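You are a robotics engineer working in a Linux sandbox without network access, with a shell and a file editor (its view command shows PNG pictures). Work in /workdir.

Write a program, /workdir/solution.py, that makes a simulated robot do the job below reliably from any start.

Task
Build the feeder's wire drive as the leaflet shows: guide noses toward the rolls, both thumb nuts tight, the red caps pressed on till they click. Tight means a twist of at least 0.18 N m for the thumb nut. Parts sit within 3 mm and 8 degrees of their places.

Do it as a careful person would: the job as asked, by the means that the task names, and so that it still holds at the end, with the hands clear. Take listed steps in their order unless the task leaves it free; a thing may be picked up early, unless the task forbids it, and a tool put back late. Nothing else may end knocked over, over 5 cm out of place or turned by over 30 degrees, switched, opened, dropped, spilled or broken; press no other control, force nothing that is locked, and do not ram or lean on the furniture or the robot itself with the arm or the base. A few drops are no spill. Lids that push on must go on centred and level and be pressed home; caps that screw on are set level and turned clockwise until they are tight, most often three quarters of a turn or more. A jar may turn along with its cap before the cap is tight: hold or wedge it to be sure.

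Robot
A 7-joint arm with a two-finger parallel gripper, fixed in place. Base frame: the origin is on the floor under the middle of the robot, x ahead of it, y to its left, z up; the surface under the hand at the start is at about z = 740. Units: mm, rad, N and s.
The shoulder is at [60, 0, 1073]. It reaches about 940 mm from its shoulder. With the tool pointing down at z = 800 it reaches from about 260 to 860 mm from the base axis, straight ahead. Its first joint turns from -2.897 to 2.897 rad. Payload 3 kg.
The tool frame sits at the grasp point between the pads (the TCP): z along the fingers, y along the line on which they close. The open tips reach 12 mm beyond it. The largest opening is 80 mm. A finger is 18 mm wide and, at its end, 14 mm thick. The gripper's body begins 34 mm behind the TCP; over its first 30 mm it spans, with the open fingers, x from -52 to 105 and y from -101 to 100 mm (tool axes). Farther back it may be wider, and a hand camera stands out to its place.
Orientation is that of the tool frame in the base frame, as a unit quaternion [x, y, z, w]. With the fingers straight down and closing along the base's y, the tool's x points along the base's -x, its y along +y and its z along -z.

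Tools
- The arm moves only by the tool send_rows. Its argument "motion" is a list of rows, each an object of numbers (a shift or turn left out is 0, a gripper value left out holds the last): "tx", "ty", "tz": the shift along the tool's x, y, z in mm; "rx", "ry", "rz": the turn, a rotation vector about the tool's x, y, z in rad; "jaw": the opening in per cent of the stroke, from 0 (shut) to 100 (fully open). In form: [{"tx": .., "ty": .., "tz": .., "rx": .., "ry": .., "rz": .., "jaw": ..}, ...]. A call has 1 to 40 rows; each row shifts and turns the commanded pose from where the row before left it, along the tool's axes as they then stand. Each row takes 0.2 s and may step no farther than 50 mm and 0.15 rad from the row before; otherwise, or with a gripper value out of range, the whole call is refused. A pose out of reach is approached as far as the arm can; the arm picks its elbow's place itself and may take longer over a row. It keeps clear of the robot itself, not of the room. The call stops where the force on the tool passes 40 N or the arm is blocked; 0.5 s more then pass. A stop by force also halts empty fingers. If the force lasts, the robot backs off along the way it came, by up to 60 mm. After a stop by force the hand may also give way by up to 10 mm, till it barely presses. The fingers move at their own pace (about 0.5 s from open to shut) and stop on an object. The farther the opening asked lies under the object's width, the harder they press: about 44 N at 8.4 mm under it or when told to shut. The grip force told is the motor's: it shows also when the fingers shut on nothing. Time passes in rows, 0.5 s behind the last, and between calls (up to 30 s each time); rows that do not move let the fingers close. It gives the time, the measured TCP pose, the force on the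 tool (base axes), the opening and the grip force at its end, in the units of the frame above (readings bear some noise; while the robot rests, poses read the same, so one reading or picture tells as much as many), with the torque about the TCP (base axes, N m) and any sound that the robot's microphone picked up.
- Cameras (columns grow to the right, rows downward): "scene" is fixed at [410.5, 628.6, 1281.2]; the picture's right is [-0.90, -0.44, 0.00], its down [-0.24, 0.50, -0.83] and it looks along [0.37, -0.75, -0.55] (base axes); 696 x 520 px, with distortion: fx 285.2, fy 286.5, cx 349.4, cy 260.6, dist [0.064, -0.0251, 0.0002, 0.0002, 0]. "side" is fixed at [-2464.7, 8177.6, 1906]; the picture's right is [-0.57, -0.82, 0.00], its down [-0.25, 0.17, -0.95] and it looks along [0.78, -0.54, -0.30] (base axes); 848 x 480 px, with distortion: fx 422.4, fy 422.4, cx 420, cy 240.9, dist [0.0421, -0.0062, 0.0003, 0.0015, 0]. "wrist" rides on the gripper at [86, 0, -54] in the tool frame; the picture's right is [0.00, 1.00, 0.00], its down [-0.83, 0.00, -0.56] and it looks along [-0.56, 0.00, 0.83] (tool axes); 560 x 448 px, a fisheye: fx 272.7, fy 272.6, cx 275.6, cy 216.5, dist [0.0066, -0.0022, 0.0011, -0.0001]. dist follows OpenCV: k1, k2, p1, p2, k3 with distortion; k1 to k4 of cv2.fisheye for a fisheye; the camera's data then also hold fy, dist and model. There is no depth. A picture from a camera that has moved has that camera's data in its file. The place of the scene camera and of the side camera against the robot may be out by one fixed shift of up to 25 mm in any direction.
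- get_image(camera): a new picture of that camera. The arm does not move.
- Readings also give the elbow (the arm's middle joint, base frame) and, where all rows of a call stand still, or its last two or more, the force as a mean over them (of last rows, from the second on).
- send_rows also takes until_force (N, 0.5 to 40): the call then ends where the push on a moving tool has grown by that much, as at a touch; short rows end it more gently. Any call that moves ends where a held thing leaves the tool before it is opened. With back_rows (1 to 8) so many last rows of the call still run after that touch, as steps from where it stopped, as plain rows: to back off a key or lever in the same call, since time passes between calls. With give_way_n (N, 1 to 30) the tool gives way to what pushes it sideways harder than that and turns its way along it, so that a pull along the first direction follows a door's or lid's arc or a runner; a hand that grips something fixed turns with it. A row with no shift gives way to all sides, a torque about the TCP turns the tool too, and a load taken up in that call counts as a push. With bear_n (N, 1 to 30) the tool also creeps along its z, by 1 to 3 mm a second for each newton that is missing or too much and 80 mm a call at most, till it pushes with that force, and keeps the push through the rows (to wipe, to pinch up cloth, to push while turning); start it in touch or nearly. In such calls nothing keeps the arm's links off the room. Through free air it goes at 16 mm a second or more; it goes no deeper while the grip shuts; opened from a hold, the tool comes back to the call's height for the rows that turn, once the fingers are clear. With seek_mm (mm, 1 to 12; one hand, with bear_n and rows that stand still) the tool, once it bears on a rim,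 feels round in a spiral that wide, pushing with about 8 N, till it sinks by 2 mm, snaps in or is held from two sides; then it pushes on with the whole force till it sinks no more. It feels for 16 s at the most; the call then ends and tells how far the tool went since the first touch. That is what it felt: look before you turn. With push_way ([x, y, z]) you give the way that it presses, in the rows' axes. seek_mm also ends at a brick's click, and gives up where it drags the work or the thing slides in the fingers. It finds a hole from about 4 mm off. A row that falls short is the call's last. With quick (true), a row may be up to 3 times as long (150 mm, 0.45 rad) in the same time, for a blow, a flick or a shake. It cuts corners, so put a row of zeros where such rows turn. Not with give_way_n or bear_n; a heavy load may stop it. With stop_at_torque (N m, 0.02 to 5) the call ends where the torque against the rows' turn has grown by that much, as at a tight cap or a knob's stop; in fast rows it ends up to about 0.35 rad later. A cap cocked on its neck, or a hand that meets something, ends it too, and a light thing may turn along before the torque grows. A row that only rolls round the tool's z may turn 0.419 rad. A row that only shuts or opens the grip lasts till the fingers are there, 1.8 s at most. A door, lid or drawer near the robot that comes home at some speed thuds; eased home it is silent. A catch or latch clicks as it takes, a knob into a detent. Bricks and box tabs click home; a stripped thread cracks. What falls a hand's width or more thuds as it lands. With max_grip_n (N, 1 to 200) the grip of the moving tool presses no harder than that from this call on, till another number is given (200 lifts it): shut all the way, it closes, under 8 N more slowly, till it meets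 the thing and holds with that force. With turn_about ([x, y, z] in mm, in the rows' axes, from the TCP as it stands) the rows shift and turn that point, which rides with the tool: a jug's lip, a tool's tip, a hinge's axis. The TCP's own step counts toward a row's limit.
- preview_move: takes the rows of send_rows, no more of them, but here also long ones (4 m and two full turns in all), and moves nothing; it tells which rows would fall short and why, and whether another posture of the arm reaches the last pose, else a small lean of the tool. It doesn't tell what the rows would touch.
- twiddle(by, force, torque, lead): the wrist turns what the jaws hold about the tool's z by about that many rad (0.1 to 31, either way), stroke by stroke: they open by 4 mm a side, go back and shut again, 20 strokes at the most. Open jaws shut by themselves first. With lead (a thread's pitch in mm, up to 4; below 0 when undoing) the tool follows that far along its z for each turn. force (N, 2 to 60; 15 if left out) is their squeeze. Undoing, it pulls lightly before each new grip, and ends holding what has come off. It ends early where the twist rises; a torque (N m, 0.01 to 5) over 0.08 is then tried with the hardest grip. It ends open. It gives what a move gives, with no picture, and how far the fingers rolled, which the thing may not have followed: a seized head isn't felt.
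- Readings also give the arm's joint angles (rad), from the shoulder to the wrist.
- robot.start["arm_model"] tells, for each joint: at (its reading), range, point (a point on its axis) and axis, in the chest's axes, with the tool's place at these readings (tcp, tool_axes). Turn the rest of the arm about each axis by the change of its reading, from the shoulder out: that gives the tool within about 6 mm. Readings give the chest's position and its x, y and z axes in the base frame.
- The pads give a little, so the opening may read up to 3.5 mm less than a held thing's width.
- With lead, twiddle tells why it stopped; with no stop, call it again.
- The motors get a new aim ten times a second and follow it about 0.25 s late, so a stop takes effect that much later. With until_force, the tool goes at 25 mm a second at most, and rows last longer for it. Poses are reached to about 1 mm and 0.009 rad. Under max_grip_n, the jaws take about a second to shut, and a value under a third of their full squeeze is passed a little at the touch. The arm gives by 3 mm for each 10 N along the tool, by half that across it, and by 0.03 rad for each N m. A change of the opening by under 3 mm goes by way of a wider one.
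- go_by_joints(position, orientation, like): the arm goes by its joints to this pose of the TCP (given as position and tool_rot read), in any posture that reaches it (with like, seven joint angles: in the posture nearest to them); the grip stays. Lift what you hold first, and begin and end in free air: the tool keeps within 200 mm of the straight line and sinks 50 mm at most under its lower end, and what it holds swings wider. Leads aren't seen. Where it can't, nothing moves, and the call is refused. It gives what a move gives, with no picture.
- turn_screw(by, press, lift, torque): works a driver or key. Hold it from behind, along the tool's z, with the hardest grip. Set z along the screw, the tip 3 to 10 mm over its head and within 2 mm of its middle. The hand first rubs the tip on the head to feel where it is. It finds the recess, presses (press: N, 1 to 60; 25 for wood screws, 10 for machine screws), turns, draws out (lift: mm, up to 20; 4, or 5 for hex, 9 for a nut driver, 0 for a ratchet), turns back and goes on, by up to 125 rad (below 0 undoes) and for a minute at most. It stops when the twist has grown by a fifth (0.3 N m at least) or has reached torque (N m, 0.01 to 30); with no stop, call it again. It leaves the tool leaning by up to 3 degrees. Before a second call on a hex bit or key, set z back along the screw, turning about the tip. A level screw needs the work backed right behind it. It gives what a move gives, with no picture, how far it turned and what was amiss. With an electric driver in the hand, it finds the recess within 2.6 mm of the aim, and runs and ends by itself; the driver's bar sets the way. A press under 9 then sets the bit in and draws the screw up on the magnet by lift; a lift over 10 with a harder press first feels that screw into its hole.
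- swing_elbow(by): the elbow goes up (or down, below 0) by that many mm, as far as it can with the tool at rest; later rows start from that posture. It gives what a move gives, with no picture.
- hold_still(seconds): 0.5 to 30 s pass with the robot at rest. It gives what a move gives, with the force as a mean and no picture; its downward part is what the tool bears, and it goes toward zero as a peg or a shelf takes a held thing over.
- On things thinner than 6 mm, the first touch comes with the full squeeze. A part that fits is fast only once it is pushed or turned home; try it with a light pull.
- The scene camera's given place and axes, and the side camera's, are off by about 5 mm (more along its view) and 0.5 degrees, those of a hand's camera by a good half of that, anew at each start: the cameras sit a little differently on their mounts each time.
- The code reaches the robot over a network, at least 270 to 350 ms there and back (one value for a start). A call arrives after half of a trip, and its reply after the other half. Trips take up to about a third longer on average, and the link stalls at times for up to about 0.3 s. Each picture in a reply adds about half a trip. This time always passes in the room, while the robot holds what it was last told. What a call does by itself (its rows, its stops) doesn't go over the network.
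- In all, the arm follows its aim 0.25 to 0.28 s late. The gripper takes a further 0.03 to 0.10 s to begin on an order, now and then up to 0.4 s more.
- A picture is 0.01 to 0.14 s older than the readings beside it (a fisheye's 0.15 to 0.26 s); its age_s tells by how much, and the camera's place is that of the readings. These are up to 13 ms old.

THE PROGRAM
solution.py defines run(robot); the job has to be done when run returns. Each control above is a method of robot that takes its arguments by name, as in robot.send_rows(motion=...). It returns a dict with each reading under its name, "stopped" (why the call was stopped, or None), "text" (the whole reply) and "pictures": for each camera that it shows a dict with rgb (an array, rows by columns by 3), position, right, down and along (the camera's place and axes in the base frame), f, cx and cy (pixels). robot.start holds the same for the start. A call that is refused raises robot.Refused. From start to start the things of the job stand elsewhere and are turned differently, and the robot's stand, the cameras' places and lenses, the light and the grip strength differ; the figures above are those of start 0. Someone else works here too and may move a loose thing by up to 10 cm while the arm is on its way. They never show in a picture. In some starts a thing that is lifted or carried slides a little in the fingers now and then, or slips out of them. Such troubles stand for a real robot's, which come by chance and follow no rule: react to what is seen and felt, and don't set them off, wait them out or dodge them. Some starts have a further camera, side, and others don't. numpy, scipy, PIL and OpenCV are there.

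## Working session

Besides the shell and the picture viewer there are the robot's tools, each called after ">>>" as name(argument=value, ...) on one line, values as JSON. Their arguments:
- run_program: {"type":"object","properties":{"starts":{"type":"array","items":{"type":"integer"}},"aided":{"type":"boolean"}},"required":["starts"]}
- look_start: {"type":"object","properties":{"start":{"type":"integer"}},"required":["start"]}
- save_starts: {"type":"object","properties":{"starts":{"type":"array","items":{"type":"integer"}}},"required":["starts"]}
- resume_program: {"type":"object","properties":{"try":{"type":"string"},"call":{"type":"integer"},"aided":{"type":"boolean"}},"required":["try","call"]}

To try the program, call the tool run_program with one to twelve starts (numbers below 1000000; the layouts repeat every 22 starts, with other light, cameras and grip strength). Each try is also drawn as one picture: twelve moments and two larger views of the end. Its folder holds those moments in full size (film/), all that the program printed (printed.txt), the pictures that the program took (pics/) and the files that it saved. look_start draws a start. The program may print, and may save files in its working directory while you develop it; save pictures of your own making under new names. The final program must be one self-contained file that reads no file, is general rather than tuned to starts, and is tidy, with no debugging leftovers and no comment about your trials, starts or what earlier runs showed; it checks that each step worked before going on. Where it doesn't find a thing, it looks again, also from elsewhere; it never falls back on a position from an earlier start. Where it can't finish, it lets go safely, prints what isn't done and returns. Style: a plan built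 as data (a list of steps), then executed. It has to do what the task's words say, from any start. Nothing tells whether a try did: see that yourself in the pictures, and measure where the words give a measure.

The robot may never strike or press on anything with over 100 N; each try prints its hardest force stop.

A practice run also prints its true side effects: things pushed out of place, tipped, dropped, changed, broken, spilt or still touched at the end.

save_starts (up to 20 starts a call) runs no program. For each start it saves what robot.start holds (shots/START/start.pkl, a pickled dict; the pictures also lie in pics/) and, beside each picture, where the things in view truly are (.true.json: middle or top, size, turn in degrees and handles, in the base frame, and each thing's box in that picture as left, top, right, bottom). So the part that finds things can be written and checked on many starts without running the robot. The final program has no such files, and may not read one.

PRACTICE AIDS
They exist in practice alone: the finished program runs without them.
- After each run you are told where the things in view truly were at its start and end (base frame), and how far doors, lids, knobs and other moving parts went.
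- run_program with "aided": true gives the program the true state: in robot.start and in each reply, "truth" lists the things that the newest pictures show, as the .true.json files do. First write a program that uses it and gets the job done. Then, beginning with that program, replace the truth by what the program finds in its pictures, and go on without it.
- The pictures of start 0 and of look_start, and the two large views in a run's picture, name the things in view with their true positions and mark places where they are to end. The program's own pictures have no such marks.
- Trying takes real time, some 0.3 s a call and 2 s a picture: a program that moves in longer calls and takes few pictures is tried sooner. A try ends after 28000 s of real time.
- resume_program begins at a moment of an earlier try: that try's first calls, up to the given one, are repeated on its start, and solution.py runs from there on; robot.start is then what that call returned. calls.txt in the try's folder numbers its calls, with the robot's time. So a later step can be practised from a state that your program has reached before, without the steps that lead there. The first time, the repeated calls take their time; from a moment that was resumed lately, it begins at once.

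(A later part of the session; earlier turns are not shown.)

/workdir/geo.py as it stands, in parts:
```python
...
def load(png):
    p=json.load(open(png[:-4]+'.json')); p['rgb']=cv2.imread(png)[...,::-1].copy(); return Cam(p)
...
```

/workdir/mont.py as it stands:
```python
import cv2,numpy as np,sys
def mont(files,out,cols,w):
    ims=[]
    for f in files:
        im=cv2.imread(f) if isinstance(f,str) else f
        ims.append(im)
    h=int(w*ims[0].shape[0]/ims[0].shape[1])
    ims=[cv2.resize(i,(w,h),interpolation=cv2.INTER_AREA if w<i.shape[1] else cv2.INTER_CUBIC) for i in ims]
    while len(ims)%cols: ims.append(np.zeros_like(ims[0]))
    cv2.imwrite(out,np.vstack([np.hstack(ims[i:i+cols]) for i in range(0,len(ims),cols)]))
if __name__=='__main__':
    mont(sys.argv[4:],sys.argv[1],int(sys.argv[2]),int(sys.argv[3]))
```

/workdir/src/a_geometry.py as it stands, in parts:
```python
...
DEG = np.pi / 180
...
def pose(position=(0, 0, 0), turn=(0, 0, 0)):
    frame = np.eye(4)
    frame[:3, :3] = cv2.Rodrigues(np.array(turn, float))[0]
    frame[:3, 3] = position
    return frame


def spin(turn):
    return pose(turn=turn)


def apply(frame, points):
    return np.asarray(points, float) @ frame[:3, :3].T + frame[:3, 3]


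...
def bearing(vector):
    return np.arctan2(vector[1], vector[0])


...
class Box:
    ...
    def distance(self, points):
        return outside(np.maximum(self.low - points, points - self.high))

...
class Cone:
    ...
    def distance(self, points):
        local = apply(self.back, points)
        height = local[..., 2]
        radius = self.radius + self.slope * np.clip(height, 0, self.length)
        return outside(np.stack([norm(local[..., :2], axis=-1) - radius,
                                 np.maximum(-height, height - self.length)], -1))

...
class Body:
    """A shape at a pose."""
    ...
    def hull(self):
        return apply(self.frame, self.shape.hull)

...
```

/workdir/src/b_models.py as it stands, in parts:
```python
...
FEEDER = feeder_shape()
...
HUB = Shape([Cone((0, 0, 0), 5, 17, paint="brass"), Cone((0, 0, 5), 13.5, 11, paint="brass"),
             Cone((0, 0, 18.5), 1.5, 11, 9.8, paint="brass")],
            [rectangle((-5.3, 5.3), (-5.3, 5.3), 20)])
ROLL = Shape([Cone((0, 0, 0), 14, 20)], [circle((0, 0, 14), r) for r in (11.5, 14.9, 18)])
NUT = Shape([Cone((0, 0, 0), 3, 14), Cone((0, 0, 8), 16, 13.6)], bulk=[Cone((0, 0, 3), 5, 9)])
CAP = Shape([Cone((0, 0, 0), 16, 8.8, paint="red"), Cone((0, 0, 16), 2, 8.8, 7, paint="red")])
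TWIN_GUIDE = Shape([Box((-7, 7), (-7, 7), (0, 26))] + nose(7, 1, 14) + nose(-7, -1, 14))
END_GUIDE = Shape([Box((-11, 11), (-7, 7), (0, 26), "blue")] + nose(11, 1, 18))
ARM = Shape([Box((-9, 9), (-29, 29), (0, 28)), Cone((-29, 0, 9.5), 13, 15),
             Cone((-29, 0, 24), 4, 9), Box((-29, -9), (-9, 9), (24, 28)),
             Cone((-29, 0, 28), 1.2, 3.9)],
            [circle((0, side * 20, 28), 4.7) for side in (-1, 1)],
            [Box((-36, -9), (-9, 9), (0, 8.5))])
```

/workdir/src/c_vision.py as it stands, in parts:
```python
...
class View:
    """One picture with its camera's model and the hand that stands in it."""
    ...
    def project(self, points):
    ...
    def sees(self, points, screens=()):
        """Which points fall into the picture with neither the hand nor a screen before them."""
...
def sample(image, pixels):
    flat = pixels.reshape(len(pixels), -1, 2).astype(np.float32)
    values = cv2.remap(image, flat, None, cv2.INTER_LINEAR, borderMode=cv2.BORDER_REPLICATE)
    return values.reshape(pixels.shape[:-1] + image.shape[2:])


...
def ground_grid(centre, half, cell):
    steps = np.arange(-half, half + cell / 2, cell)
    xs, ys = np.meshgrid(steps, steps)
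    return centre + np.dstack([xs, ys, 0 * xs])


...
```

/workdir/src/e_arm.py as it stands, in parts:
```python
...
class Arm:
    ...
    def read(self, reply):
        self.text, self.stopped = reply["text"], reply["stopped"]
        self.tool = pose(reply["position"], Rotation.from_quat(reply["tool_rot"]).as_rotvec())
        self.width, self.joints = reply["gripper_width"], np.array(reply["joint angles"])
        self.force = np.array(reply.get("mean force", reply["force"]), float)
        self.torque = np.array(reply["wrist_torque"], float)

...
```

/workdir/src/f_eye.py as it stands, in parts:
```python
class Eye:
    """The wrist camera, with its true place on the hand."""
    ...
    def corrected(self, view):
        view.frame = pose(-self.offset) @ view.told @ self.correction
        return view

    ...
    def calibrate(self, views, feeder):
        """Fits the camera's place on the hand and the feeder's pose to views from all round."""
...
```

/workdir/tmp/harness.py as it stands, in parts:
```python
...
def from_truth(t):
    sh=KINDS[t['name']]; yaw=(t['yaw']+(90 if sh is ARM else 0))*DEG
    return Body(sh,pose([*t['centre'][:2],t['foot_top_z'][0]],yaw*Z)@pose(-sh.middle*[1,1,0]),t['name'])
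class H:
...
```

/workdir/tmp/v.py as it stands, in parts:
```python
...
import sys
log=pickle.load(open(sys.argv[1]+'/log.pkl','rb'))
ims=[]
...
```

>>> run_program(starts=[3,6,11,12,13,15,16,17,18,19,20,21], aided=true)

```text
start 3: the program ran to its end; ended at 75 s after 34 calls; force stops 0; side effects: none; picture: runs/020_start3/film.png
truly, at the start (base frame, mm): drive roll middle [622.0, 386.0, 747.0], turned -119.0 degrees; end guide middle [783.0, -125.0, 753.0], turned 90.0 degrees; pressure arm middle [543.0, 12.0, 754.0], turned -34.0 degrees; roll hub middle [578.0, 109.0, 750.0], turned -165.0 degrees; drive roll middle [822.0, 271.0, 747.0], turned 120.0 degrees; end guide middle [836.0, 5.0, 753.0], turned -106.0 degrees; pressure arm middle [544.0, -102.0, 754.0], turned -87.0 degrees; twin guide middle [837.0, -289.0, 753.0], turned -169.0 degrees; thumb nut middle [727.0, 298.0, 752.0], turned -115.0 degrees; keeper cap middle [719.0, 215.0, 749.0], turned 61.0 degrees; thumb nut middle [593.0, 263.0, 752.0], turned 133.0 degrees; keeper cap middle [853.0, -92.0, 749.0], turned -98.0 degrees
truly, at the end (base frame, mm): drive roll middle [622.0, 386.0, 747.0], turned -119.0 degrees; end guide middle [783.0, -125.0, 753.0], turned 90.0 degrees; pressure arm middle [543.0, 12.0, 754.0], turned -34.0 degrees; roll hub middle [578.0, 109.0, 750.0], turned -165.0 degrees; drive roll middle [822.0, 271.0, 747.0], turned 120.0 degrees; end guide middle [836.0, 5.0, 753.0], turned -106.0 degrees; pressure arm middle [544.0, -102.0, 754.0], turned -87.0 degrees; twin guide middle [837.0, -289.0, 753.0], turned -169.0 degrees; thumb nut middle [727.0, 298.0, 752.0], turned -115.0 degrees; keeper cap middle [719.0, 215.0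, 749.0], turned 61.0 degrees; thumb nut middle [593.0, 263.0, 752.0], turned 133.0 degrees; keeper cap middle [853.0, -92.0, 749.0], turned -98.0 degrees
[696.64  50.19 801.94] -0.02 0.63

start 6: the program ran to its end; ended at 81 s after 35 calls; force stops 0; side effects: none; picture: runs/020_start6/film.png
truly, at the start (base frame, mm): roll hub middle [565.0, 310.0, 750.0], turned -125.0 degrees; drive roll middle [556.0, 143.0, 747.0], turned 62.0 degrees; end guide middle [857.0, -10.0, 753.0], turned 43.0 degrees; pressure arm middle [530.0, -55.0, 754.0], turned 120.0 degrees; roll hub middle [457.0, 325.0, 750.0], turned 162.0 degrees; drive roll middle [783.0, 160.0, 747.0], turned 60.0 degrees; end guide middle [649.0, -97.0, 753.0], turned 174.0 degrees; pressure arm middle [836.0, -226.0, 754.0], turned -3.0 degrees; twin guide middle [716.0, -111.0, 753.0], turned 8.0 degrees; thumb nut middle [755.0, 351.0, 752.0], turned 133.0 degrees; keeper cap middle [795.0, -147.0, 749.0], turned 46.0 degrees; thumb nut middle [605.0, 249.0, 752.0], turned 70.0 degrees; keeper cap middle [601.0, 29.0, 749.0], turned -25.0 degrees
truly, at the end (base frame, mm): roll hub middle [565.0, 310.0, 750.0], turned -125.0 degrees; drive roll middle [556.0, 143.0, 747.0], turned 62.0 degrees; end guide middle [857.0, -10.0, 753.0], turned 43.0 degrees; pressure arm middle [530.0, -55.0, 754.0], turned 120.0 degrees; roll hub middle [457.0, 325.0, 750.0], turned 162.0 degrees; drive roll middle [783.0, 160.0, 747.0], turned 60.0 degrees; end guide middle [649.0, -97.0, 753.0], turned 174.0 degrees; pressure arm middle [836.0, -226.0, 754.0], turned -3.0 degrees; twin guide middle [716.0, -111.0, 753.0], turned 8.0 degrees; thumb nut middle [755.0, 351.0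, 752.0], turned 133.0 degrees; keeper cap middle [795.0, -147.0, 749.0], turned 46.0 degrees; thumb nut middle [605.0, 249.0, 752.0], turned 70.0 degrees; keeper cap middle [601.0, 29.0, 749.0], turned -25.0 degrees; leaflet middle [1009.0, 83.0, 873.0], turned -95.0 degrees
[696.66 100.18 802.04] 0.11 0.65

start 11: the program ran to its end; ended at 79 s after 34 calls; force stops 0; side effects: none; picture: runs/020_start11/film.png
truly, at the start (base frame, mm): roll hub middle [743.0, 13.0, 750.0], turned 127.0 degrees; drive roll middle [581.0, 266.0, 747.0], turned -126.0 degrees; end guide middle [752.0, -419.0, 753.0], turned -60.0 degrees; pressure arm middle [512.0, -259.0, 754.0], turned 176.0 degrees; roll hub middle [562.0, 8.0, 750.0], turned -22.0 degrees; drive roll middle [730.0, 183.0, 747.0], turned -54.0 degrees; end guide middle [762.0, -117.0, 753.0], turned -108.0 degrees; pressure arm middle [533.0, -100.0, 754.0], turned -170.0 degrees; twin guide middle [659.0, -286.0, 753.0], turned 52.0 degrees; thumb nut middle [806.0, -65.0, 752.0], turned 104.0 degrees; keeper cap middle [711.0, -289.0, 749.0], turned -9.0 degrees; thumb nut middle [423.0, 51.0, 752.0], turned -80.0 degrees; keeper cap middle [442.0, -122.0, 749.0], turned 16.0 degrees
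truly, at the end (base frame, mm): roll hub middle [743.0, 13.0, 750.0], turned 127.0 degrees; drive roll middle [581.0, 266.0, 747.0], turned -126.0 degrees; end guide middle [752.0, -419.0, 753.0], turned -60.0 degrees; pressure arm middle [512.0, -259.0, 754.0], turned 176.0 degrees; roll hub middle [562.0, 8.0, 750.0], turned -22.0 degrees; drive roll middle [730.0, 183.0, 747.0], turned -54.0 degrees; end guide middle [762.0, -117.0, 753.0], turned -108.0 degrees; pressure arm middle [533.0, -100.0, 754.0], turned -170.0 degrees; twin guide middle [659.0, -286.0, 753.0], turned 52.0 degrees; thumb nut middle [806.0, -65.0, 752.0], turned 104.0 degrees; keeper cap middle [711.0, -289.0, 749.0], turned -9.0 degrees; thumb nut middle [423.0, 51.0, 752.0], turned -80.0 degrees; keeper cap middle [442.0, -122.0, 749.0], turned 16.0 degrees; leaflet middle [942.0, 20.0, 873.0], turned -90.0 degrees
[647.03   0.2  801.7 ] -0.01 0.61

start 12: the program ran to its end; ended at 75 s after 34 calls; force stops 0; side effects: none; picture: runs/020_start12/film.png
truly, at the start (base frame, mm): roll hub middle [502.0, 297.0, 750.0], turned -41.0 degrees; drive roll middle [695.0, 409.0, 747.0], turned -106.0 degrees; end guide middle [565.0, 75.0, 753.0], turned -109.0 degrees; pressure arm middle [709.0, -305.0, 754.0], turned -16.0 degrees; roll hub middle [496.0, 192.0, 750.0], turned 42.0 degrees; drive roll middle [417.0, 238.0, 747.0], turned -171.0 degrees; end guide middle [672.0, -108.0, 753.0], turned 163.0 degrees; pressure arm middle [755.0, -73.0, 754.0], turned -74.0 degrees; twin guide middle [557.0, -41.0, 753.0], turned -80.0 degrees; thumb nut middle [787.0, 260.0, 752.0], turned -162.0 degrees; keeper cap middle [622.0, -103.0, 749.0], turned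 -85.0 degrees; thumb nut middle [785.0, 99.0, 752.0], turned -20.0 degrees; keeper cap middle [786.0, -144.0, 749.0], turned 123.0 degrees
truly, at the end (base frame, mm): roll hub middle [502.0, 297.0, 750.0], turned -41.0 degrees; drive roll middle [695.0, 409.0, 747.0], turned -106.0 degrees; end guide middle [565.0, 75.0, 753.0], turned -109.0 degrees; pressure arm middle [709.0, -305.0, 754.0], turned -16.0 degrees; roll hub middle [496.0, 192.0, 750.0], turned 42.0 degrees; drive roll middle [417.0, 238.0, 747.0], turned -171.0 degrees; end guide middle [672.0, -108.0, 753.0], turned 163.0 degrees; pressure arm middle [755.0, -73.0, 754.0], turned -74.0 degrees; twin guide middle [557.0, -41.0, 753.0], turned -80.0 degrees; thumb nut middle [787.0, 260.0, 752.0], turned -162.0 degrees; keeper cap middle [622.0, -103.0, 749.0], turned -85.0 degrees; thumb nut middle [785.0, 99.0, 752.0], turned -20.0 degrees; keeper cap middle [786.0, -144.0, 749.0], turned 123.0 degrees; leaflet middle [927.0, 23.0, 873.0], turned -90.0 degrees
[647.64 100.04 801.47] 179.89 0.22

start 13: the program ran to its end; ended at 74 s after 31 calls; force stops 0; side effects: none; picture: runs/020_start13/film.png
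truly, at the start (base frame, mm): roll hub middle [831.0, 366.0, 750.0], turned 110.0 degrees; drive roll middle [762.0, 276.0, 747.0], turned 101.0 degrees; end guide middle [786.0, -178.0, 753.0], turned 9.0 degrees; pressure arm middle [552.0, -36.0, 754.0], turned 129.0 degrees; roll hub middle [523.0, 362.0, 750.0], turned 51.0 degrees; drive roll middle [642.0, 265.0, 747.0], turned 155.0 degrees; end guide middle [862.0, -167.0, 753.0], turned 82.0 degrees; pressure arm middle [658.0, -196.0, 754.0], turned -44.0 degrees; twin guide middle [433.0, -189.0, 753.0], turned -79.0 degrees; thumb nut middle [809.0, 136.0, 752.0], turned 56.0 degrees; keeper cap middle [634.0, -389.0, 749.0], turned 68.0 degrees; thumb nut middle [752.0, 161.0, 752.0], turned 43.0 degrees; keeper cap middle [433.0, -23.0, 749.0], turned -154.0 degrees
truly, at the end (base frame, mm): roll hub middle [831.0, 366.0, 750.0], turned 110.0 degrees; drive roll middle [762.0, 276.0, 747.0], turned 101.0 degrees; end guide middle [786.0, -178.0, 753.0], turned 9.0 degrees; pressure arm middle [552.0, -36.0, 754.0], turned 129.0 degrees; roll hub middle [523.0, 362.0, 750.0], turned 51.0 degrees; drive roll middle [642.0, 265.0, 747.0], turned 155.0 degrees; end guide middle [862.0, -167.0, 753.0], turned 82.0 degrees; pressure arm middle [658.0, -196.0, 754.0], turned -44.0 degrees; twin guide middle [433.0, -189.0, 753.0], turned -79.0 degrees; thumb nut middle [809.0, 136.0, 752.0], turned 56.0 degrees; keeper cap middle [634.0, -389.0, 749.0], turned 68.0 degrees; thumb nut middle [752.0, 161.0, 752.0], turned 43.0 degrees; keeper cap middle [433.0, -23.0, 749.0], turned -154.0 degrees; leaflet middle [953.0, 90.0, 873.0], turned -93.0 degrees
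[646.94   0.06 802.25] -0.08 0.59

start 15: the program ran to its end; ended at 78 s after 35 calls; force stops 0; side effects: none; picture: runs/020_start15/film.png
truly, at the start (base frame, mm): roll hub middle [269.0, 837.0, 750.0], turned 10.0 degrees; drive roll middle [423.0, 676.0, 747.0], turned 169.0 degrees; end guide middle [317.0, 459.0, 753.0], turned -31.0 degrees; pressure arm middle [630.0, 365.0, 754.0], turned -1.0 degrees; roll hub middle [280.0, 757.0, 750.0], turned -156.0 degrees; drive roll middle [183.0, 565.0, 747.0], turned -70.0 degrees; end guide middle [507.0, 412.0, 753.0], turned -152.0 degrees; pressure arm middle [658.0, 479.0, 754.0], turned -30.0 degrees; twin guide middle [578.0, 434.0, 753.0], turned -16.0 degrees; thumb nut middle [160.0, 792.0, 752.0], turned -81.0 degrees; keeper cap middle [536.0, 514.0, 749.0], turned 146.0 degrees; thumb nut middle [370.0, 815.0, 752.0], turned -58.0 degrees; keeper cap middle [322.0, 552.0, 749.0], turned -64.0 degrees
truly, at the end (base frame, mm): roll hub middle [269.0, 837.0, 750.0], turned 10.0 degrees; drive roll middle [423.0, 676.0, 747.0], turned 169.0 degrees; end guide middle [317.0, 459.0, 753.0], turned -31.0 degrees; pressure arm middle [630.0, 365.0, 754.0], turned -1.0 degrees; roll hub middle [280.0, 757.0, 750.0], turned -156.0 degrees; drive roll middle [183.0, 565.0, 747.0], turned -70.0 degrees; end guide middle [507.0, 412.0, 753.0], turned -152.0 degrees; pressure arm middle [658.0, 479.0, 754.0], turned -30.0 degrees; twin guide middle [578.0, 434.0, 753.0], turned -16.0 degrees; thumb nut middle [160.0, 792.0, 752.0], turned -81.0 degrees; keeper cap middle [536.0, 514.0, 749.0], turned 146.0 degrees; thumb nut middle [370.0, 815.0, 752.0], turned -58.0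 degrees; keeper cap middle [322.0, 552.0, 749.0], turned -64.0 degrees
[386.47 598.85 802.14] 45.11 0.61

start 16: the program ran to its end; ended at 79 s after 35 calls; force stops 0; side effects: none; picture: runs/020_start16/film.png
truly, at the start (base frame, mm): roll hub middle [610.0, 15.0, 750.0], turned -8.0 degrees; drive roll middle [867.0, 131.0, 747.0], turned -168.0 degrees; end guide middle [872.0, 8.0, 753.0], turned -22.0 degrees; pressure arm middle [781.0, -177.0, 754.0], turned 73.0 degrees; roll hub middle [518.0, 165.0, 750.0], turned 15.0 degrees; drive roll middle [665.0, 345.0, 747.0], turned -159.0 degrees; end guide middle [492.0, -139.0, 753.0], turned 107.0 degrees; pressure arm middle [799.0, -281.0, 754.0], turned 112.0 degrees; twin guide middle [568.0, -233.0, 753.0], turned -10.0 degrees; thumb nut middle [736.0, 347.0, 752.0], turned 124.0 degrees; keeper cap middle [683.0, -320.0, 749.0], turned -12.0 degrees; thumb nut middle [909.0, 215.0, 752.0], turned -36.0 degrees; keeper cap middle [889.0, -62.0, 749.0], turned 130.0 degrees
truly, at the end (base frame, mm): roll hub middle [610.0, 15.0, 750.0], turned -8.0 degrees; drive roll middle [867.0, 131.0, 747.0], turned -168.0 degrees; end guide middle [872.0, 8.0, 753.0], turned -22.0 degrees; pressure arm middle [781.0, -177.0, 754.0], turned 73.0 degrees; roll hub middle [518.0, 165.0, 750.0], turned 15.0 degrees; drive roll middle [665.0, 345.0, 747.0], turned -159.0 degrees; end guide middle [492.0, -139.0, 753.0], turned 107.0 degrees; pressure arm middle [799.0, -281.0, 754.0], turned 112.0 degrees; twin guide middle [568.0, -233.0, 753.0], turned -10.0 degrees; thumb nut middle [736.0, 347.0, 752.0], turned 124.0 degrees; keeper cap middle [683.0, -320.0, 749.0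], turned -12.0 degrees; thumb nut middle [909.0, 215.0, 752.0], turned -36.0 degrees; keeper cap middle [889.0, -62.0, 749.0], turned 130.0 degrees
[746.66  49.65 801.71] 0.05 0.63

start 17: the program ran to its end; ended at 76 s after 34 calls; force stops 0; side effects: none; picture: runs/020_start17/film.png
truly, at the start (base frame, mm): roll hub middle [284.0, 788.0, 750.0], turned 63.0 degrees; drive roll middle [468.0, 637.0, 747.0], turned 129.0 degrees; end guide middle [616.0, 325.0, 753.0], turned -112.0 degrees; pressure arm middle [432.0, 328.0, 754.0], turned 124.0 degrees; roll hub middle [204.0, 525.0, 750.0], turned 59.0 degrees; drive roll middle [365.0, 501.0, 747.0], turned 173.0 degrees; end guide middle [653.0, 434.0, 753.0], turned -112.0 degrees; pressure arm middle [390.0, 252.0, 754.0], turned -60.0 degrees; twin guide middle [605.0, 537.0, 753.0], turned 40.0 degrees; thumb nut middle [386.0, 431.0, 752.0], turned -104.0 degrees; keeper cap middle [594.0, 374.0, 749.0], turned -87.0 degrees; thumb nut middle [218.0, 709.0, 752.0], turned -178.0 degrees; keeper cap middle [279.0, 409.0, 749.0], turned -163.0 degrees
truly, at the end (base frame, mm): roll hub middle [284.0, 788.0, 750.0], turned 63.0 degrees; drive roll middle [468.0, 637.0, 747.0], turned 129.0 degrees; end guide middle [616.0, 325.0, 753.0], turned -112.0 degrees; pressure arm middle [432.0, 328.0, 754.0], turned 124.0 degrees; roll hub middle [204.0, 525.0, 750.0], turned 59.0 degrees; drive roll middle [365.0, 501.0, 747.0], turned 173.0 degrees; end guide middle [653.0, 434.0, 753.0], turned -112.0 degrees; pressure arm middle [390.0, 252.0, 754.0], turned -60.0 degrees; twin guide middle [605.0, 537.0, 753.0], turned 40.0 degrees; thumb nut middle [386.0, 431.0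, 752.0], turned -104.0 degrees; keeper cap middle [594.0, 374.0, 749.0], turned -87.0 degrees; thumb nut middle [218.0, 709.0, 752.0], turned -178.0 degrees; keeper cap middle [279.0, 409.0, 749.0], turned -163.0 degrees; leaflet middle [688.0, 689.0, 873.0], turned -49.0 degrees
[422.36 563.51 801.89] 44.91 0.59

start 18: the program ran to its end; ended at 78 s after 34 calls; force stops 0; side effects: none; picture: runs/020_start18/film.png
truly, at the start (base frame, mm): roll hub middle [474.0, -68.0, 750.0], turned -81.0 degrees; drive roll middle [777.0, -201.0, 747.0], turned -159.0 degrees; end guide middle [762.0, -97.0, 753.0], turned -93.0 degrees; pressure arm middle [414.0, -398.0, 754.0], turned 153.0 degrees; roll hub middle [381.0, -29.0, 750.0], turned 37.0 degrees; drive roll middle [546.0, -165.0, 747.0], turned 103.0 degrees; end guide middle [650.0, -418.0, 753.0], turned -59.0 degrees; pressure arm middle [720.0, -519.0, 754.0], turned -59.0 degrees; twin guide middle [546.0, -251.0, 753.0], turned -67.0 degrees; thumb nut middle [904.0, 90.0, 752.0], turned -118.0 degrees; thumb nut middle [746.0, 44.0, 752.0], turned -13.0 degrees; keeper cap middle [667.0, -342.0, 749.0], turned -116.0 degrees
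truly, at the end (base frame, mm): roll hub middle [474.0, -68.0, 750.0], turned -81.0 degrees; drive roll middle [777.0, -201.0, 747.0], turned -159.0 degrees; end guide middle [762.0, -97.0, 753.0], turned -93.0 degrees; pressure arm middle [414.0, -398.0, 754.0], turned 153.0 degrees; roll hub middle [381.0, -29.0, 750.0], turned 37.0 degrees; drive roll middle [546.0, -165.0, 747.0], turned 103.0 degrees; end guide middle [650.0, -418.0, 753.0], turned -59.0 degrees; pressure arm middle [720.0, -519.0, 754.0], turned -59.0 degrees; twin guide middle [546.0, -251.0, 753.0], turned -67.0 degrees; thumb nut middle [904.0, 90.0, 752.0], turned -118.0 degrees; thumb nut middle [746.0, 44.0, 752.0], turned -13.0 degrees; keeper cap middle [667.0, -342.0, 749.0], turned -116.0 degrees; leaflet middle [958.0, -180.0, 873.0], turned -88.0 degrees
[ 646.97 -199.89  801.8 ] -0.03 0.62

start 19: the program ran to its end; ended at 80 s after 34 calls; force stops 0; side effects: none; picture: runs/020_start19/film.png
truly, at the start (base frame, mm): roll hub middle [430.0, 627.0, 750.0], turned 31.0 degrees; drive roll middle [229.0, 667.0, 747.0], turned 6.0 degrees; end guide middle [471.0, 308.0, 753.0], turned -103.0 degrees; pressure arm middle [554.0, 154.0, 754.0], turned 67.0 degrees; roll hub middle [410.0, 435.0, 750.0], turned -49.0 degrees; drive roll middle [338.0, 694.0, 747.0], turned 94.0 degrees; end guide middle [746.0, 291.0, 753.0], turned 113.0 degrees; pressure arm middle [760.0, 128.0, 754.0], turned 143.0 degrees; twin guide middle [670.0, 365.0, 753.0], turned 29.0 degrees; thumb nut middle [547.0, 594.0, 752.0], turned -132.0 degrees; keeper cap middle [379.0, 375.0, 749.0], turned 73.0 degrees; thumb nut middle [310.0, 405.0, 752.0], turned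 121.0 degrees; keeper cap middle [512.0, 375.0, 749.0], turned 117.0 degrees
truly, at the end (base frame, mm): roll hub middle [430.0, 627.0, 750.0], turned 31.0 degrees; drive roll middle [229.0, 667.0, 747.0], turned 6.0 degrees; end guide middle [471.0, 308.0, 753.0], turned -103.0 degrees; pressure arm middle [554.0, 154.0, 754.0], turned 67.0 degrees; roll hub middle [410.0, 435.0, 750.0], turned -49.0 degrees; drive roll middle [338.0, 694.0, 747.0], turned 94.0 degrees; end guide middle [746.0, 291.0, 753.0], turned 113.0 degrees; pressure arm middle [760.0, 128.0, 754.0], turned 143.0 degrees; twin guide middle [670.0, 365.0, 753.0], turned 29.0 degrees; thumb nut middle [547.0, 594.0, 752.0], turned -132.0 degrees; keeper cap middle [379.0, 375.0, 749.0], turned 73.0 degrees; thumb nut middle [310.0, 405.0, 752.0], turned 121.0 degrees; keeper cap middle [512.0, 375.0, 749.0], turned 117.0 degrees; leaflet middle [745.0, 621.0, 873.0], turned -47.0 degrees
[528.2  457.3  802.26] 45.04 0.63

start 20: the program ran to its end; ended at 73 s after 32 calls; force stops 0; side effects: none; picture: runs/020_start20/film.png
truly, at the start (base frame, mm): roll hub middle [660.0, 250.0, 750.0], turned 158.0 degrees; drive roll middle [602.0, 342.0, 747.0], turned 61.0 degrees; end guide middle [740.0, 105.0, 753.0], turned 34.0 degrees; pressure arm middle [630.0, -220.0, 754.0], turned -94.0 degrees; roll hub middle [392.0, 166.0, 750.0], turned -39.0 degrees; drive roll middle [526.0, -72.0, 747.0], turned 156.0 degrees; end guide middle [548.0, -10.0, 753.0], turned 169.0 degrees; pressure arm middle [681.0, -362.0, 754.0], turned 158.0 degrees; twin guide middle [676.0, -151.0, 753.0], turned -168.0 degrees; thumb nut middle [910.0, 165.0, 752.0],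 turned 47.0 degrees; keeper cap middle [762.0, -99.0, 749.0], turned 74.0 degrees; thumb nut middle [546.0, 49.0, 752.0], turned 49.0 degrees; keeper cap middle [768.0, -7.0, 749.0], turned 2.0 degrees
truly, at the end (base frame, mm): roll hub middle [660.0, 250.0, 750.0], turned 158.0 degrees; drive roll middle [602.0, 342.0, 747.0], turned 61.0 degrees; end guide middle [740.0, 105.0, 753.0], turned 34.0 degrees; pressure arm middle [630.0, -220.0, 754.0], turned -94.0 degrees; roll hub middle [392.0, 166.0, 750.0], turned -39.0 degrees; drive roll middle [526.0, -72.0, 747.0], turned 156.0 degrees; end guide middle [548.0, -10.0, 753.0], turned 169.0 degrees; pressure arm middle [681.0, -362.0, 754.0], turned 158.0 degrees; twin guide middle [676.0, -151.0, 753.0], turned -168.0 degrees; thumb nut middle [910.0, 165.0, 752.0], turned 47.0 degrees; keeper cap middle [762.0, -99.0, 749.0], turned 74.0 degrees; thumb nut middle [546.0, 49.0, 752.0], turned 49.0 degrees; keeper cap middle [768.0, -7.0, 749.0], turned 2.0 degrees; leaflet middle [909.0, -98.0, 873.0], turned -93.0 degrees
[646.78   0.15 801.98] -0.03 0.62

start 21: the program ran to its end; ended at 81 s after 35 calls; force stops 0; side effects: none; picture: runs/020_start21/film.png
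truly, at the start (base frame, mm): roll hub middle [360.0, -391.0, 750.0], turned -10.0 degrees; drive roll middle [485.0, -274.0, 747.0], turned -156.0 degrees; end guide middle [310.0, -433.0, 753.0], turned 167.0 degrees; pressure arm middle [585.0, -471.0, 754.0], turned 176.0 degrees; roll hub middle [673.0, -391.0, 750.0], turned -9.0 degrees; drive roll middle [425.0, -314.0, 747.0], turned 122.0 degrees; end guide middle [329.0, -522.0, 753.0], turned -172.0 degrees; pressure arm middle [101.0, -515.0, 754.0], turned -52.0 degrees; twin guide middle [151.0, -569.0, 753.0], turned 14.0 degrees; thumb nut middle [597.0, -174.0, 752.0], turned -90.0 degrees; keeper cap middle [221.0, -417.0, 749.0], turned 82.0 degrees; thumb nut middle [707.0, -184.0, 752.0], turned -49.0 degrees; keeper cap middle [358.0, -581.0, 749.0], turned -31.0 degrees
truly, at the end (base frame, mm): roll hub middle [360.0, -391.0, 750.0], turned -10.0 degrees; drive roll middle [485.0, -274.0, 747.0], turned -156.0 degrees; end guide middle [310.0, -433.0, 753.0], turned 167.0 degrees; pressure arm middle [585.0, -471.0, 754.0], turned 176.0 degrees; roll hub middle [673.0, -391.0, 750.0], turned -9.0 degrees; drive roll middle [425.0, -314.0, 747.0], turned 122.0 degrees; end guide middle [329.0, -522.0, 753.0], turned -172.0 degrees; pressure arm middle [101.0, -515.0, 754.0], turned -52.0 degrees; twin guide middle [151.0, -569.0, 753.0], turned 14.0 degrees; thumb nut middle [597.0, -174.0, 752.0], turned -90.0 degrees; keeper cap middle [221.0, -417.0, 749.0], turned 82.0 degrees; thumb nut middle [707.0, -184.0, 752.0], turned -49.0 degrees; keeper cap middle [358.0, -581.0, 749.0], turned -31.0 degrees; leaflet middle [662.0, -671.0, 873.0], turned -134.0 degrees
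[ 492.88 -422.14  802.01] -45.07 0.63
```

```bash
cd /workdir && cat >> dev.py <<'E'
KSH={'roll hub':HUB,'drive roll':ROLL,'thumb nut':NUT,'keeper cap':CAP,'twin guide':TWIN_GUIDE,'end guide':END_GUIDE,'pressure arm':ARM}
def from_truth(t):
    sh=KSH[t['name']]; kind=t['name']
    if not isinstance(sh,Shape): kind=sh; sh=sh.shape
    yaw=(t['yaw']+(90 if t['name']=='pressure arm' else 0))*DEG
    return Body(sh,pose([*t['centre'][:2],t['foot_top_z'][0]],yaw*Z)@pose(-sh.middle*[1,1,0]),kind)
SURV={**{s:f'/workdir/runs/009_start{s}' for s in (22,1,2,4,5,7,8,9,10)},**{s:f'/workdir/runs/020_start{s}' for s in (3,6,11,12,13,15,16,17,18,19,20,21)}}
def load_survey(st):
    import os
    log,F,mount,off,corr,start=pickle.load(open(SURV[st]+'/log.pkl','rb'))
    eye=Eye.__new__(Eye); eye.mount=mount; eye.offset=np.zeros(3); eye.correction=np.eye(4)
    views=[View(p,t,w) for tag,p,t,w,tr in log]; c=f'/workdir/tmp/cal_{st}.pkl'
    if not os.path.exists(c):
        cal=[v for v,l in zip(views,log) if l[0]!='survey']
        if st==12: F=F@spin(np.pi*Z)
        if st==10: F=pose(F[:3,3])
        f=eye.calibrate(cal,Body(FEEDER,F)); pickle.dump((f.frame,eye.mount,eye.offset,eye.correction),open(c,'wb'))
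    F,eye.mount,eye.offset,eye.correction=pickle.load(open(c,'rb'))
    truth=[]
    for t in [t for l in log for t in l[4]]+start.get('truth',[]):
        if 'centre' in t and not any(u['name']==t['name'] and norm(np.subtract(u['centre'],t['centre']))<8 for u in truth): truth.append(t)
    return [eye.corrected(v) for v in views],Body(FEEDER,F),truth,eye,start
E
python3 - <<'E'
exec(open('/workdir/dev.py').read())
ims=[]
for st in sorted(SURV):
    views,f,truth,eye,start=load_survey(st)
    L=[t for t in truth if t['name']=='leaflet']
    print(st,sum(t['name'] in KSH for t in truth),[(apply(inv(f.frame),t['centre']).round(),round(t['yaw']+90-bearing(f.frame[:3,0])/DEG),t['size']) for t in L],{t['name'] for t in truth}-set(KSH)-{'leaflet'})
    if st in (20,15): ims+=[np.uint8(v.rgb[...,::-1]) for v in views[-6:]]
mont(ims,'tmp/v.png',4,450)
E
```

```text
1 13 [(array([299.,   8.,  71.]), -1, [420.0, 193.0, 265.0])] {'insulating tape', 'mug'}
2 13 [(array([301.,  64.,  71.]), -5, [420.0, 193.0, 265.0])] {'insulating tape', 'mug'}
3 13 [(array([318.,  61.,  71.]), 1, [420.0, 193.0, 265.0])] {'insulating tape', 'mug'}
4 13 [(array([310., -13.,  71.]), 4, [420.0, 193.0, 265.0])] {'insulating tape', 'mug'}
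5 13 [(array([311.,  78.,  71.]), 3, [420.0, 193.0, 265.0])] {'insulating tape', 'mug'}
6 13 [(array([312., -18.,  71.]), -5, [420.0, 193.0, 265.0])] {'insulating tape', 'mug'}
7 13 [(array([325., -24.,  71.]), -2, [420.0, 193.0, 265.0])] {'insulating tape', 'mug'}
8 13 [(array([273., -64.,  71.]), 1, [420.0, 193.0, 265.0])] {'insulating tape'}
9 13 [(array([300., -26.,  70.]), 2, [420.0, 193.0, 265.0])] {'insulating tape'}
10 13 [(array([314.,  41.,  71.]), -2, [420.0, 193.0, 265.0])] {'insulating tape', 'mug'}
11 13 [(array([295.,  20.,  71.]), 0, [420.0, 193.0, 265.0])] {'insulating tape', 'mug'}
12 13 [(array([280., -77.,  71.]), 0, [420.0, 193.0, 265.0])] {'insulating tape', 'mug'}
13 13 [(array([306.,  90.,  71.]), -3, [420.0, 193.0, 265.0])] {'insulating tape', 'mug'}
15 13 [(array([299.,  42.,  71.]), -5, [420.0, 193.0, 265.0])] {'insulating tape'}
16 13 [(array([304., -58.,  71.]), -1, [420.0, 193.0, 265.0])] {'insulating tape', 'mug'}
17 13 [(array([277., -99.,  71.]), -4, [420.0, 193.0, 265.0])] {'insulating tape'}
18 13 [(array([311.,  20.,  71.]), 2, [420.0, 193.0, 265.0])] {'mug'}
19 13 [(array([269., -38.,  71.]), -2, [420.0, 193.0, 265.0])] {'insulating tape', 'mug'}
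20 13 [(array([262., -98.,  71.]), -3, [420.0, 193.0, 265.0])] {'insulating tape', 'mug'}
21 13 [(array([296., -56.,  71.]), 1, [420.0, 193.0, 265.0])] {'insulating tape', 'mug'}
22 13 [(array([302.,   0.,  71.]), -1, [420.0, 193.0, 265.0])] {'insulating tape', 'mug'}
```

View /workdir/tmp/v.png

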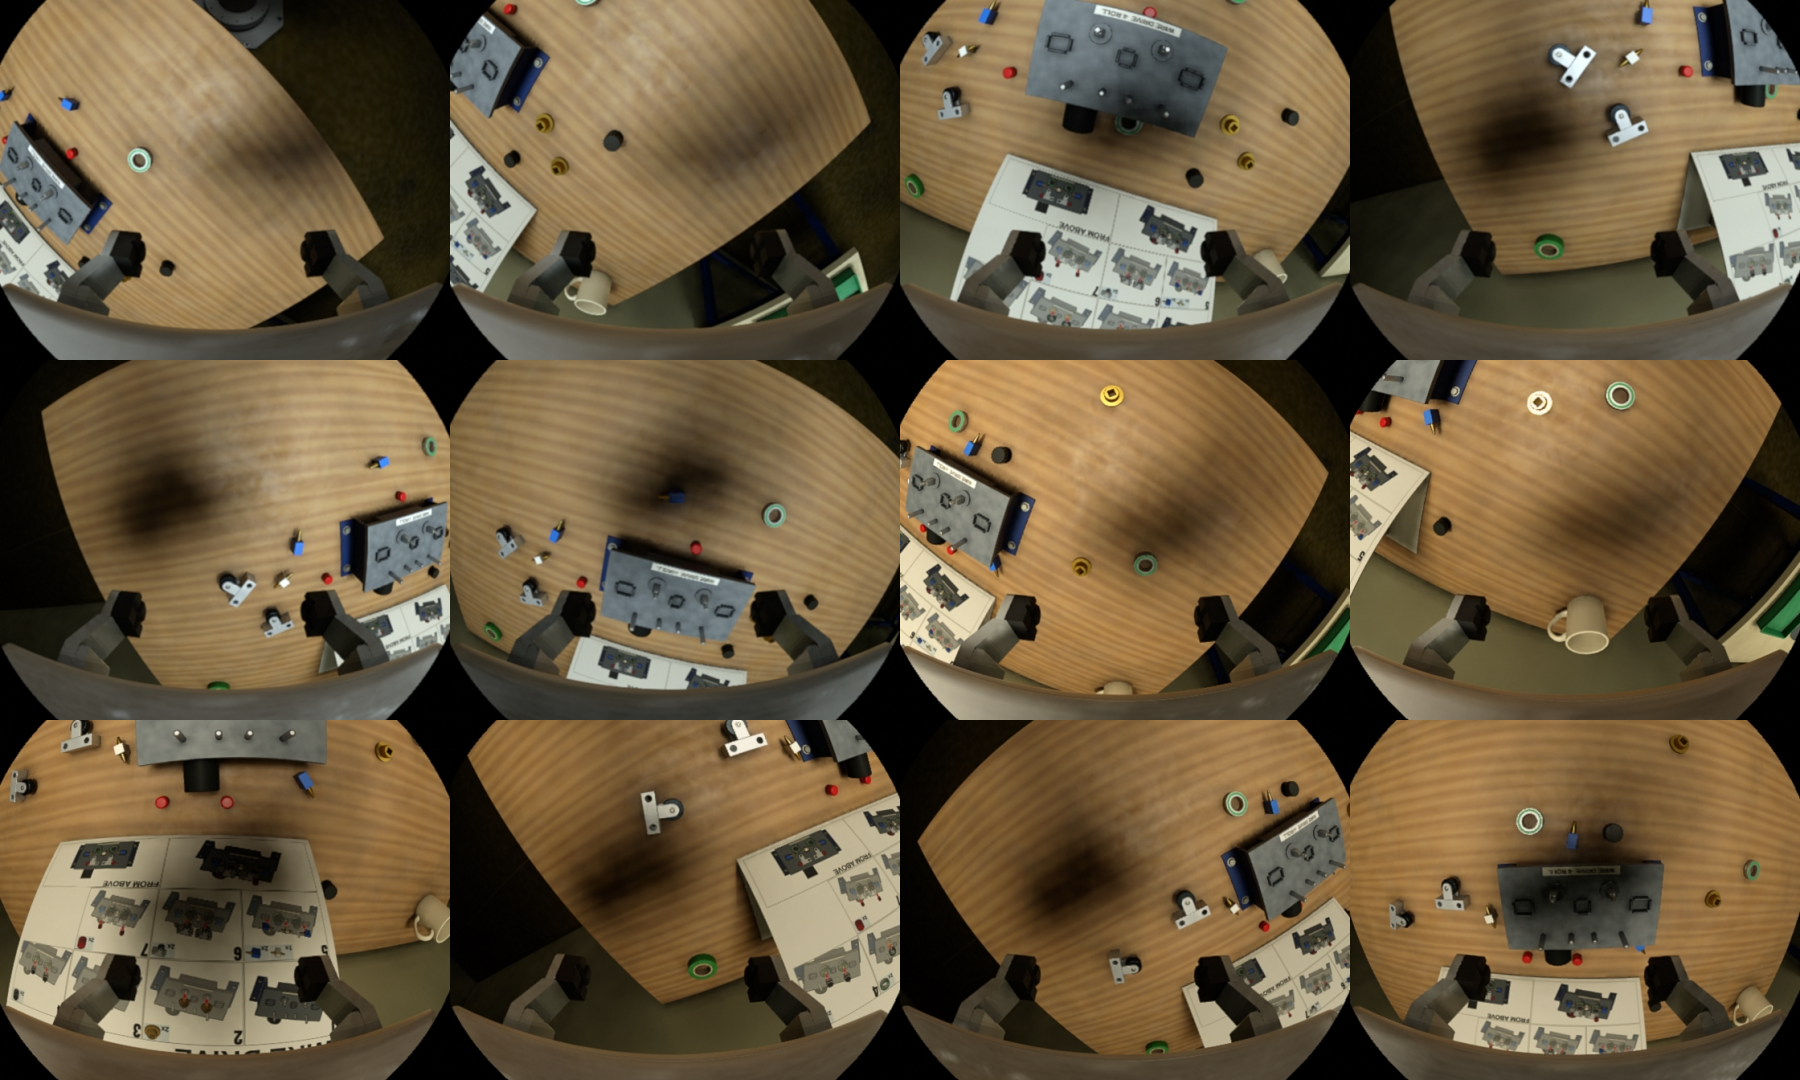

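```bash
cd /workdir && cat > tmp/col.py <<'E'
exec(open('/workdir/dev.py').read())
H={k:[] for k in list(KSH)+['wood']}
def chroma(c): l=np.log(c+10); return np.stack([l[...,0]-l[...,1],l[...,1]-l[...,2]],-1)
for st in sorted(SURV):
    views,f,truth,eye,start=load_survey(st)
    parts=[from_truth(t) for t in truth if t['name'] in KSH]
    g=apply(f.frame,ground_grid(np.array([0,0,-62]),300,12).reshape(-1,3)*[.5,1,1]); g=g[np.min([b.distance(g) for b in parts+[f]],0)>25]
    W=np.vstack([chroma(sample(v.rgb,v.project(g)))[v.sees(g,[f]+parts)] for v in views]); w=np.median(W,0); print(st,w,end='; ')
    H['wood'].append(W-w)
    for b in parts:
        p=np.random.uniform(b.shape.hull.min(0),b.shape.hull.max(0),(300,3)); p=apply(b.frame,p[b.shape.distance(p)<-1.5][:60])
        for v in views:
            if norm(v.eye-b.middle)<400: H[b.kind].append(chroma(sample(v.rgb,v.project(p)))[v.sees(p,[f])]-w)
ims=[]
for k,v in H.items():
    v=np.vstack(v); h=np.histogram2d(v[:,1],v[:,0],150,[[-1.5,1.5],[-1.5,1.5]])[0]; im=cv2.resize(cv2.applyColorMap(np.uint8(255*np.log1p(h)/np.log1p(h.max())),cv2.COLORMAP_JET),(360,360),interpolation=0)
    for i in range(0,360,60): im[i]=im[:,i]=120
    cv2.putText(im,k,(5,20),0,.6,(255,255,255)); ims.append(im)
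mont(ims,'tmp/v.png',4,360)
E
python3 tmp/col.py
```

```text
1 [0.25 0.38]; 2 [0.28 0.43]; 3 [0.23 0.39]; 4 [0.23 0.37]; 5 [0.22 0.36]; 6 [0.23 0.41]; 7 [0.23 0.34]; 8 [0.24 0.43]; 9 [0.29 0.46]; 10 [0.22 0.36]; 11 [0.23 0.39]; 12 [0.19 0.38]; 13 [0.22 0.36]; 15 [0.17 0.34]; 16 [0.21 0.35]; 17 [0.22 0.38]; 18 [0.22 0.39]; 19 [0.23 0.43]; 20 [0.26 0.48]; 21 [0.19 0.37]; 22 [0.24 0.39]; 
```

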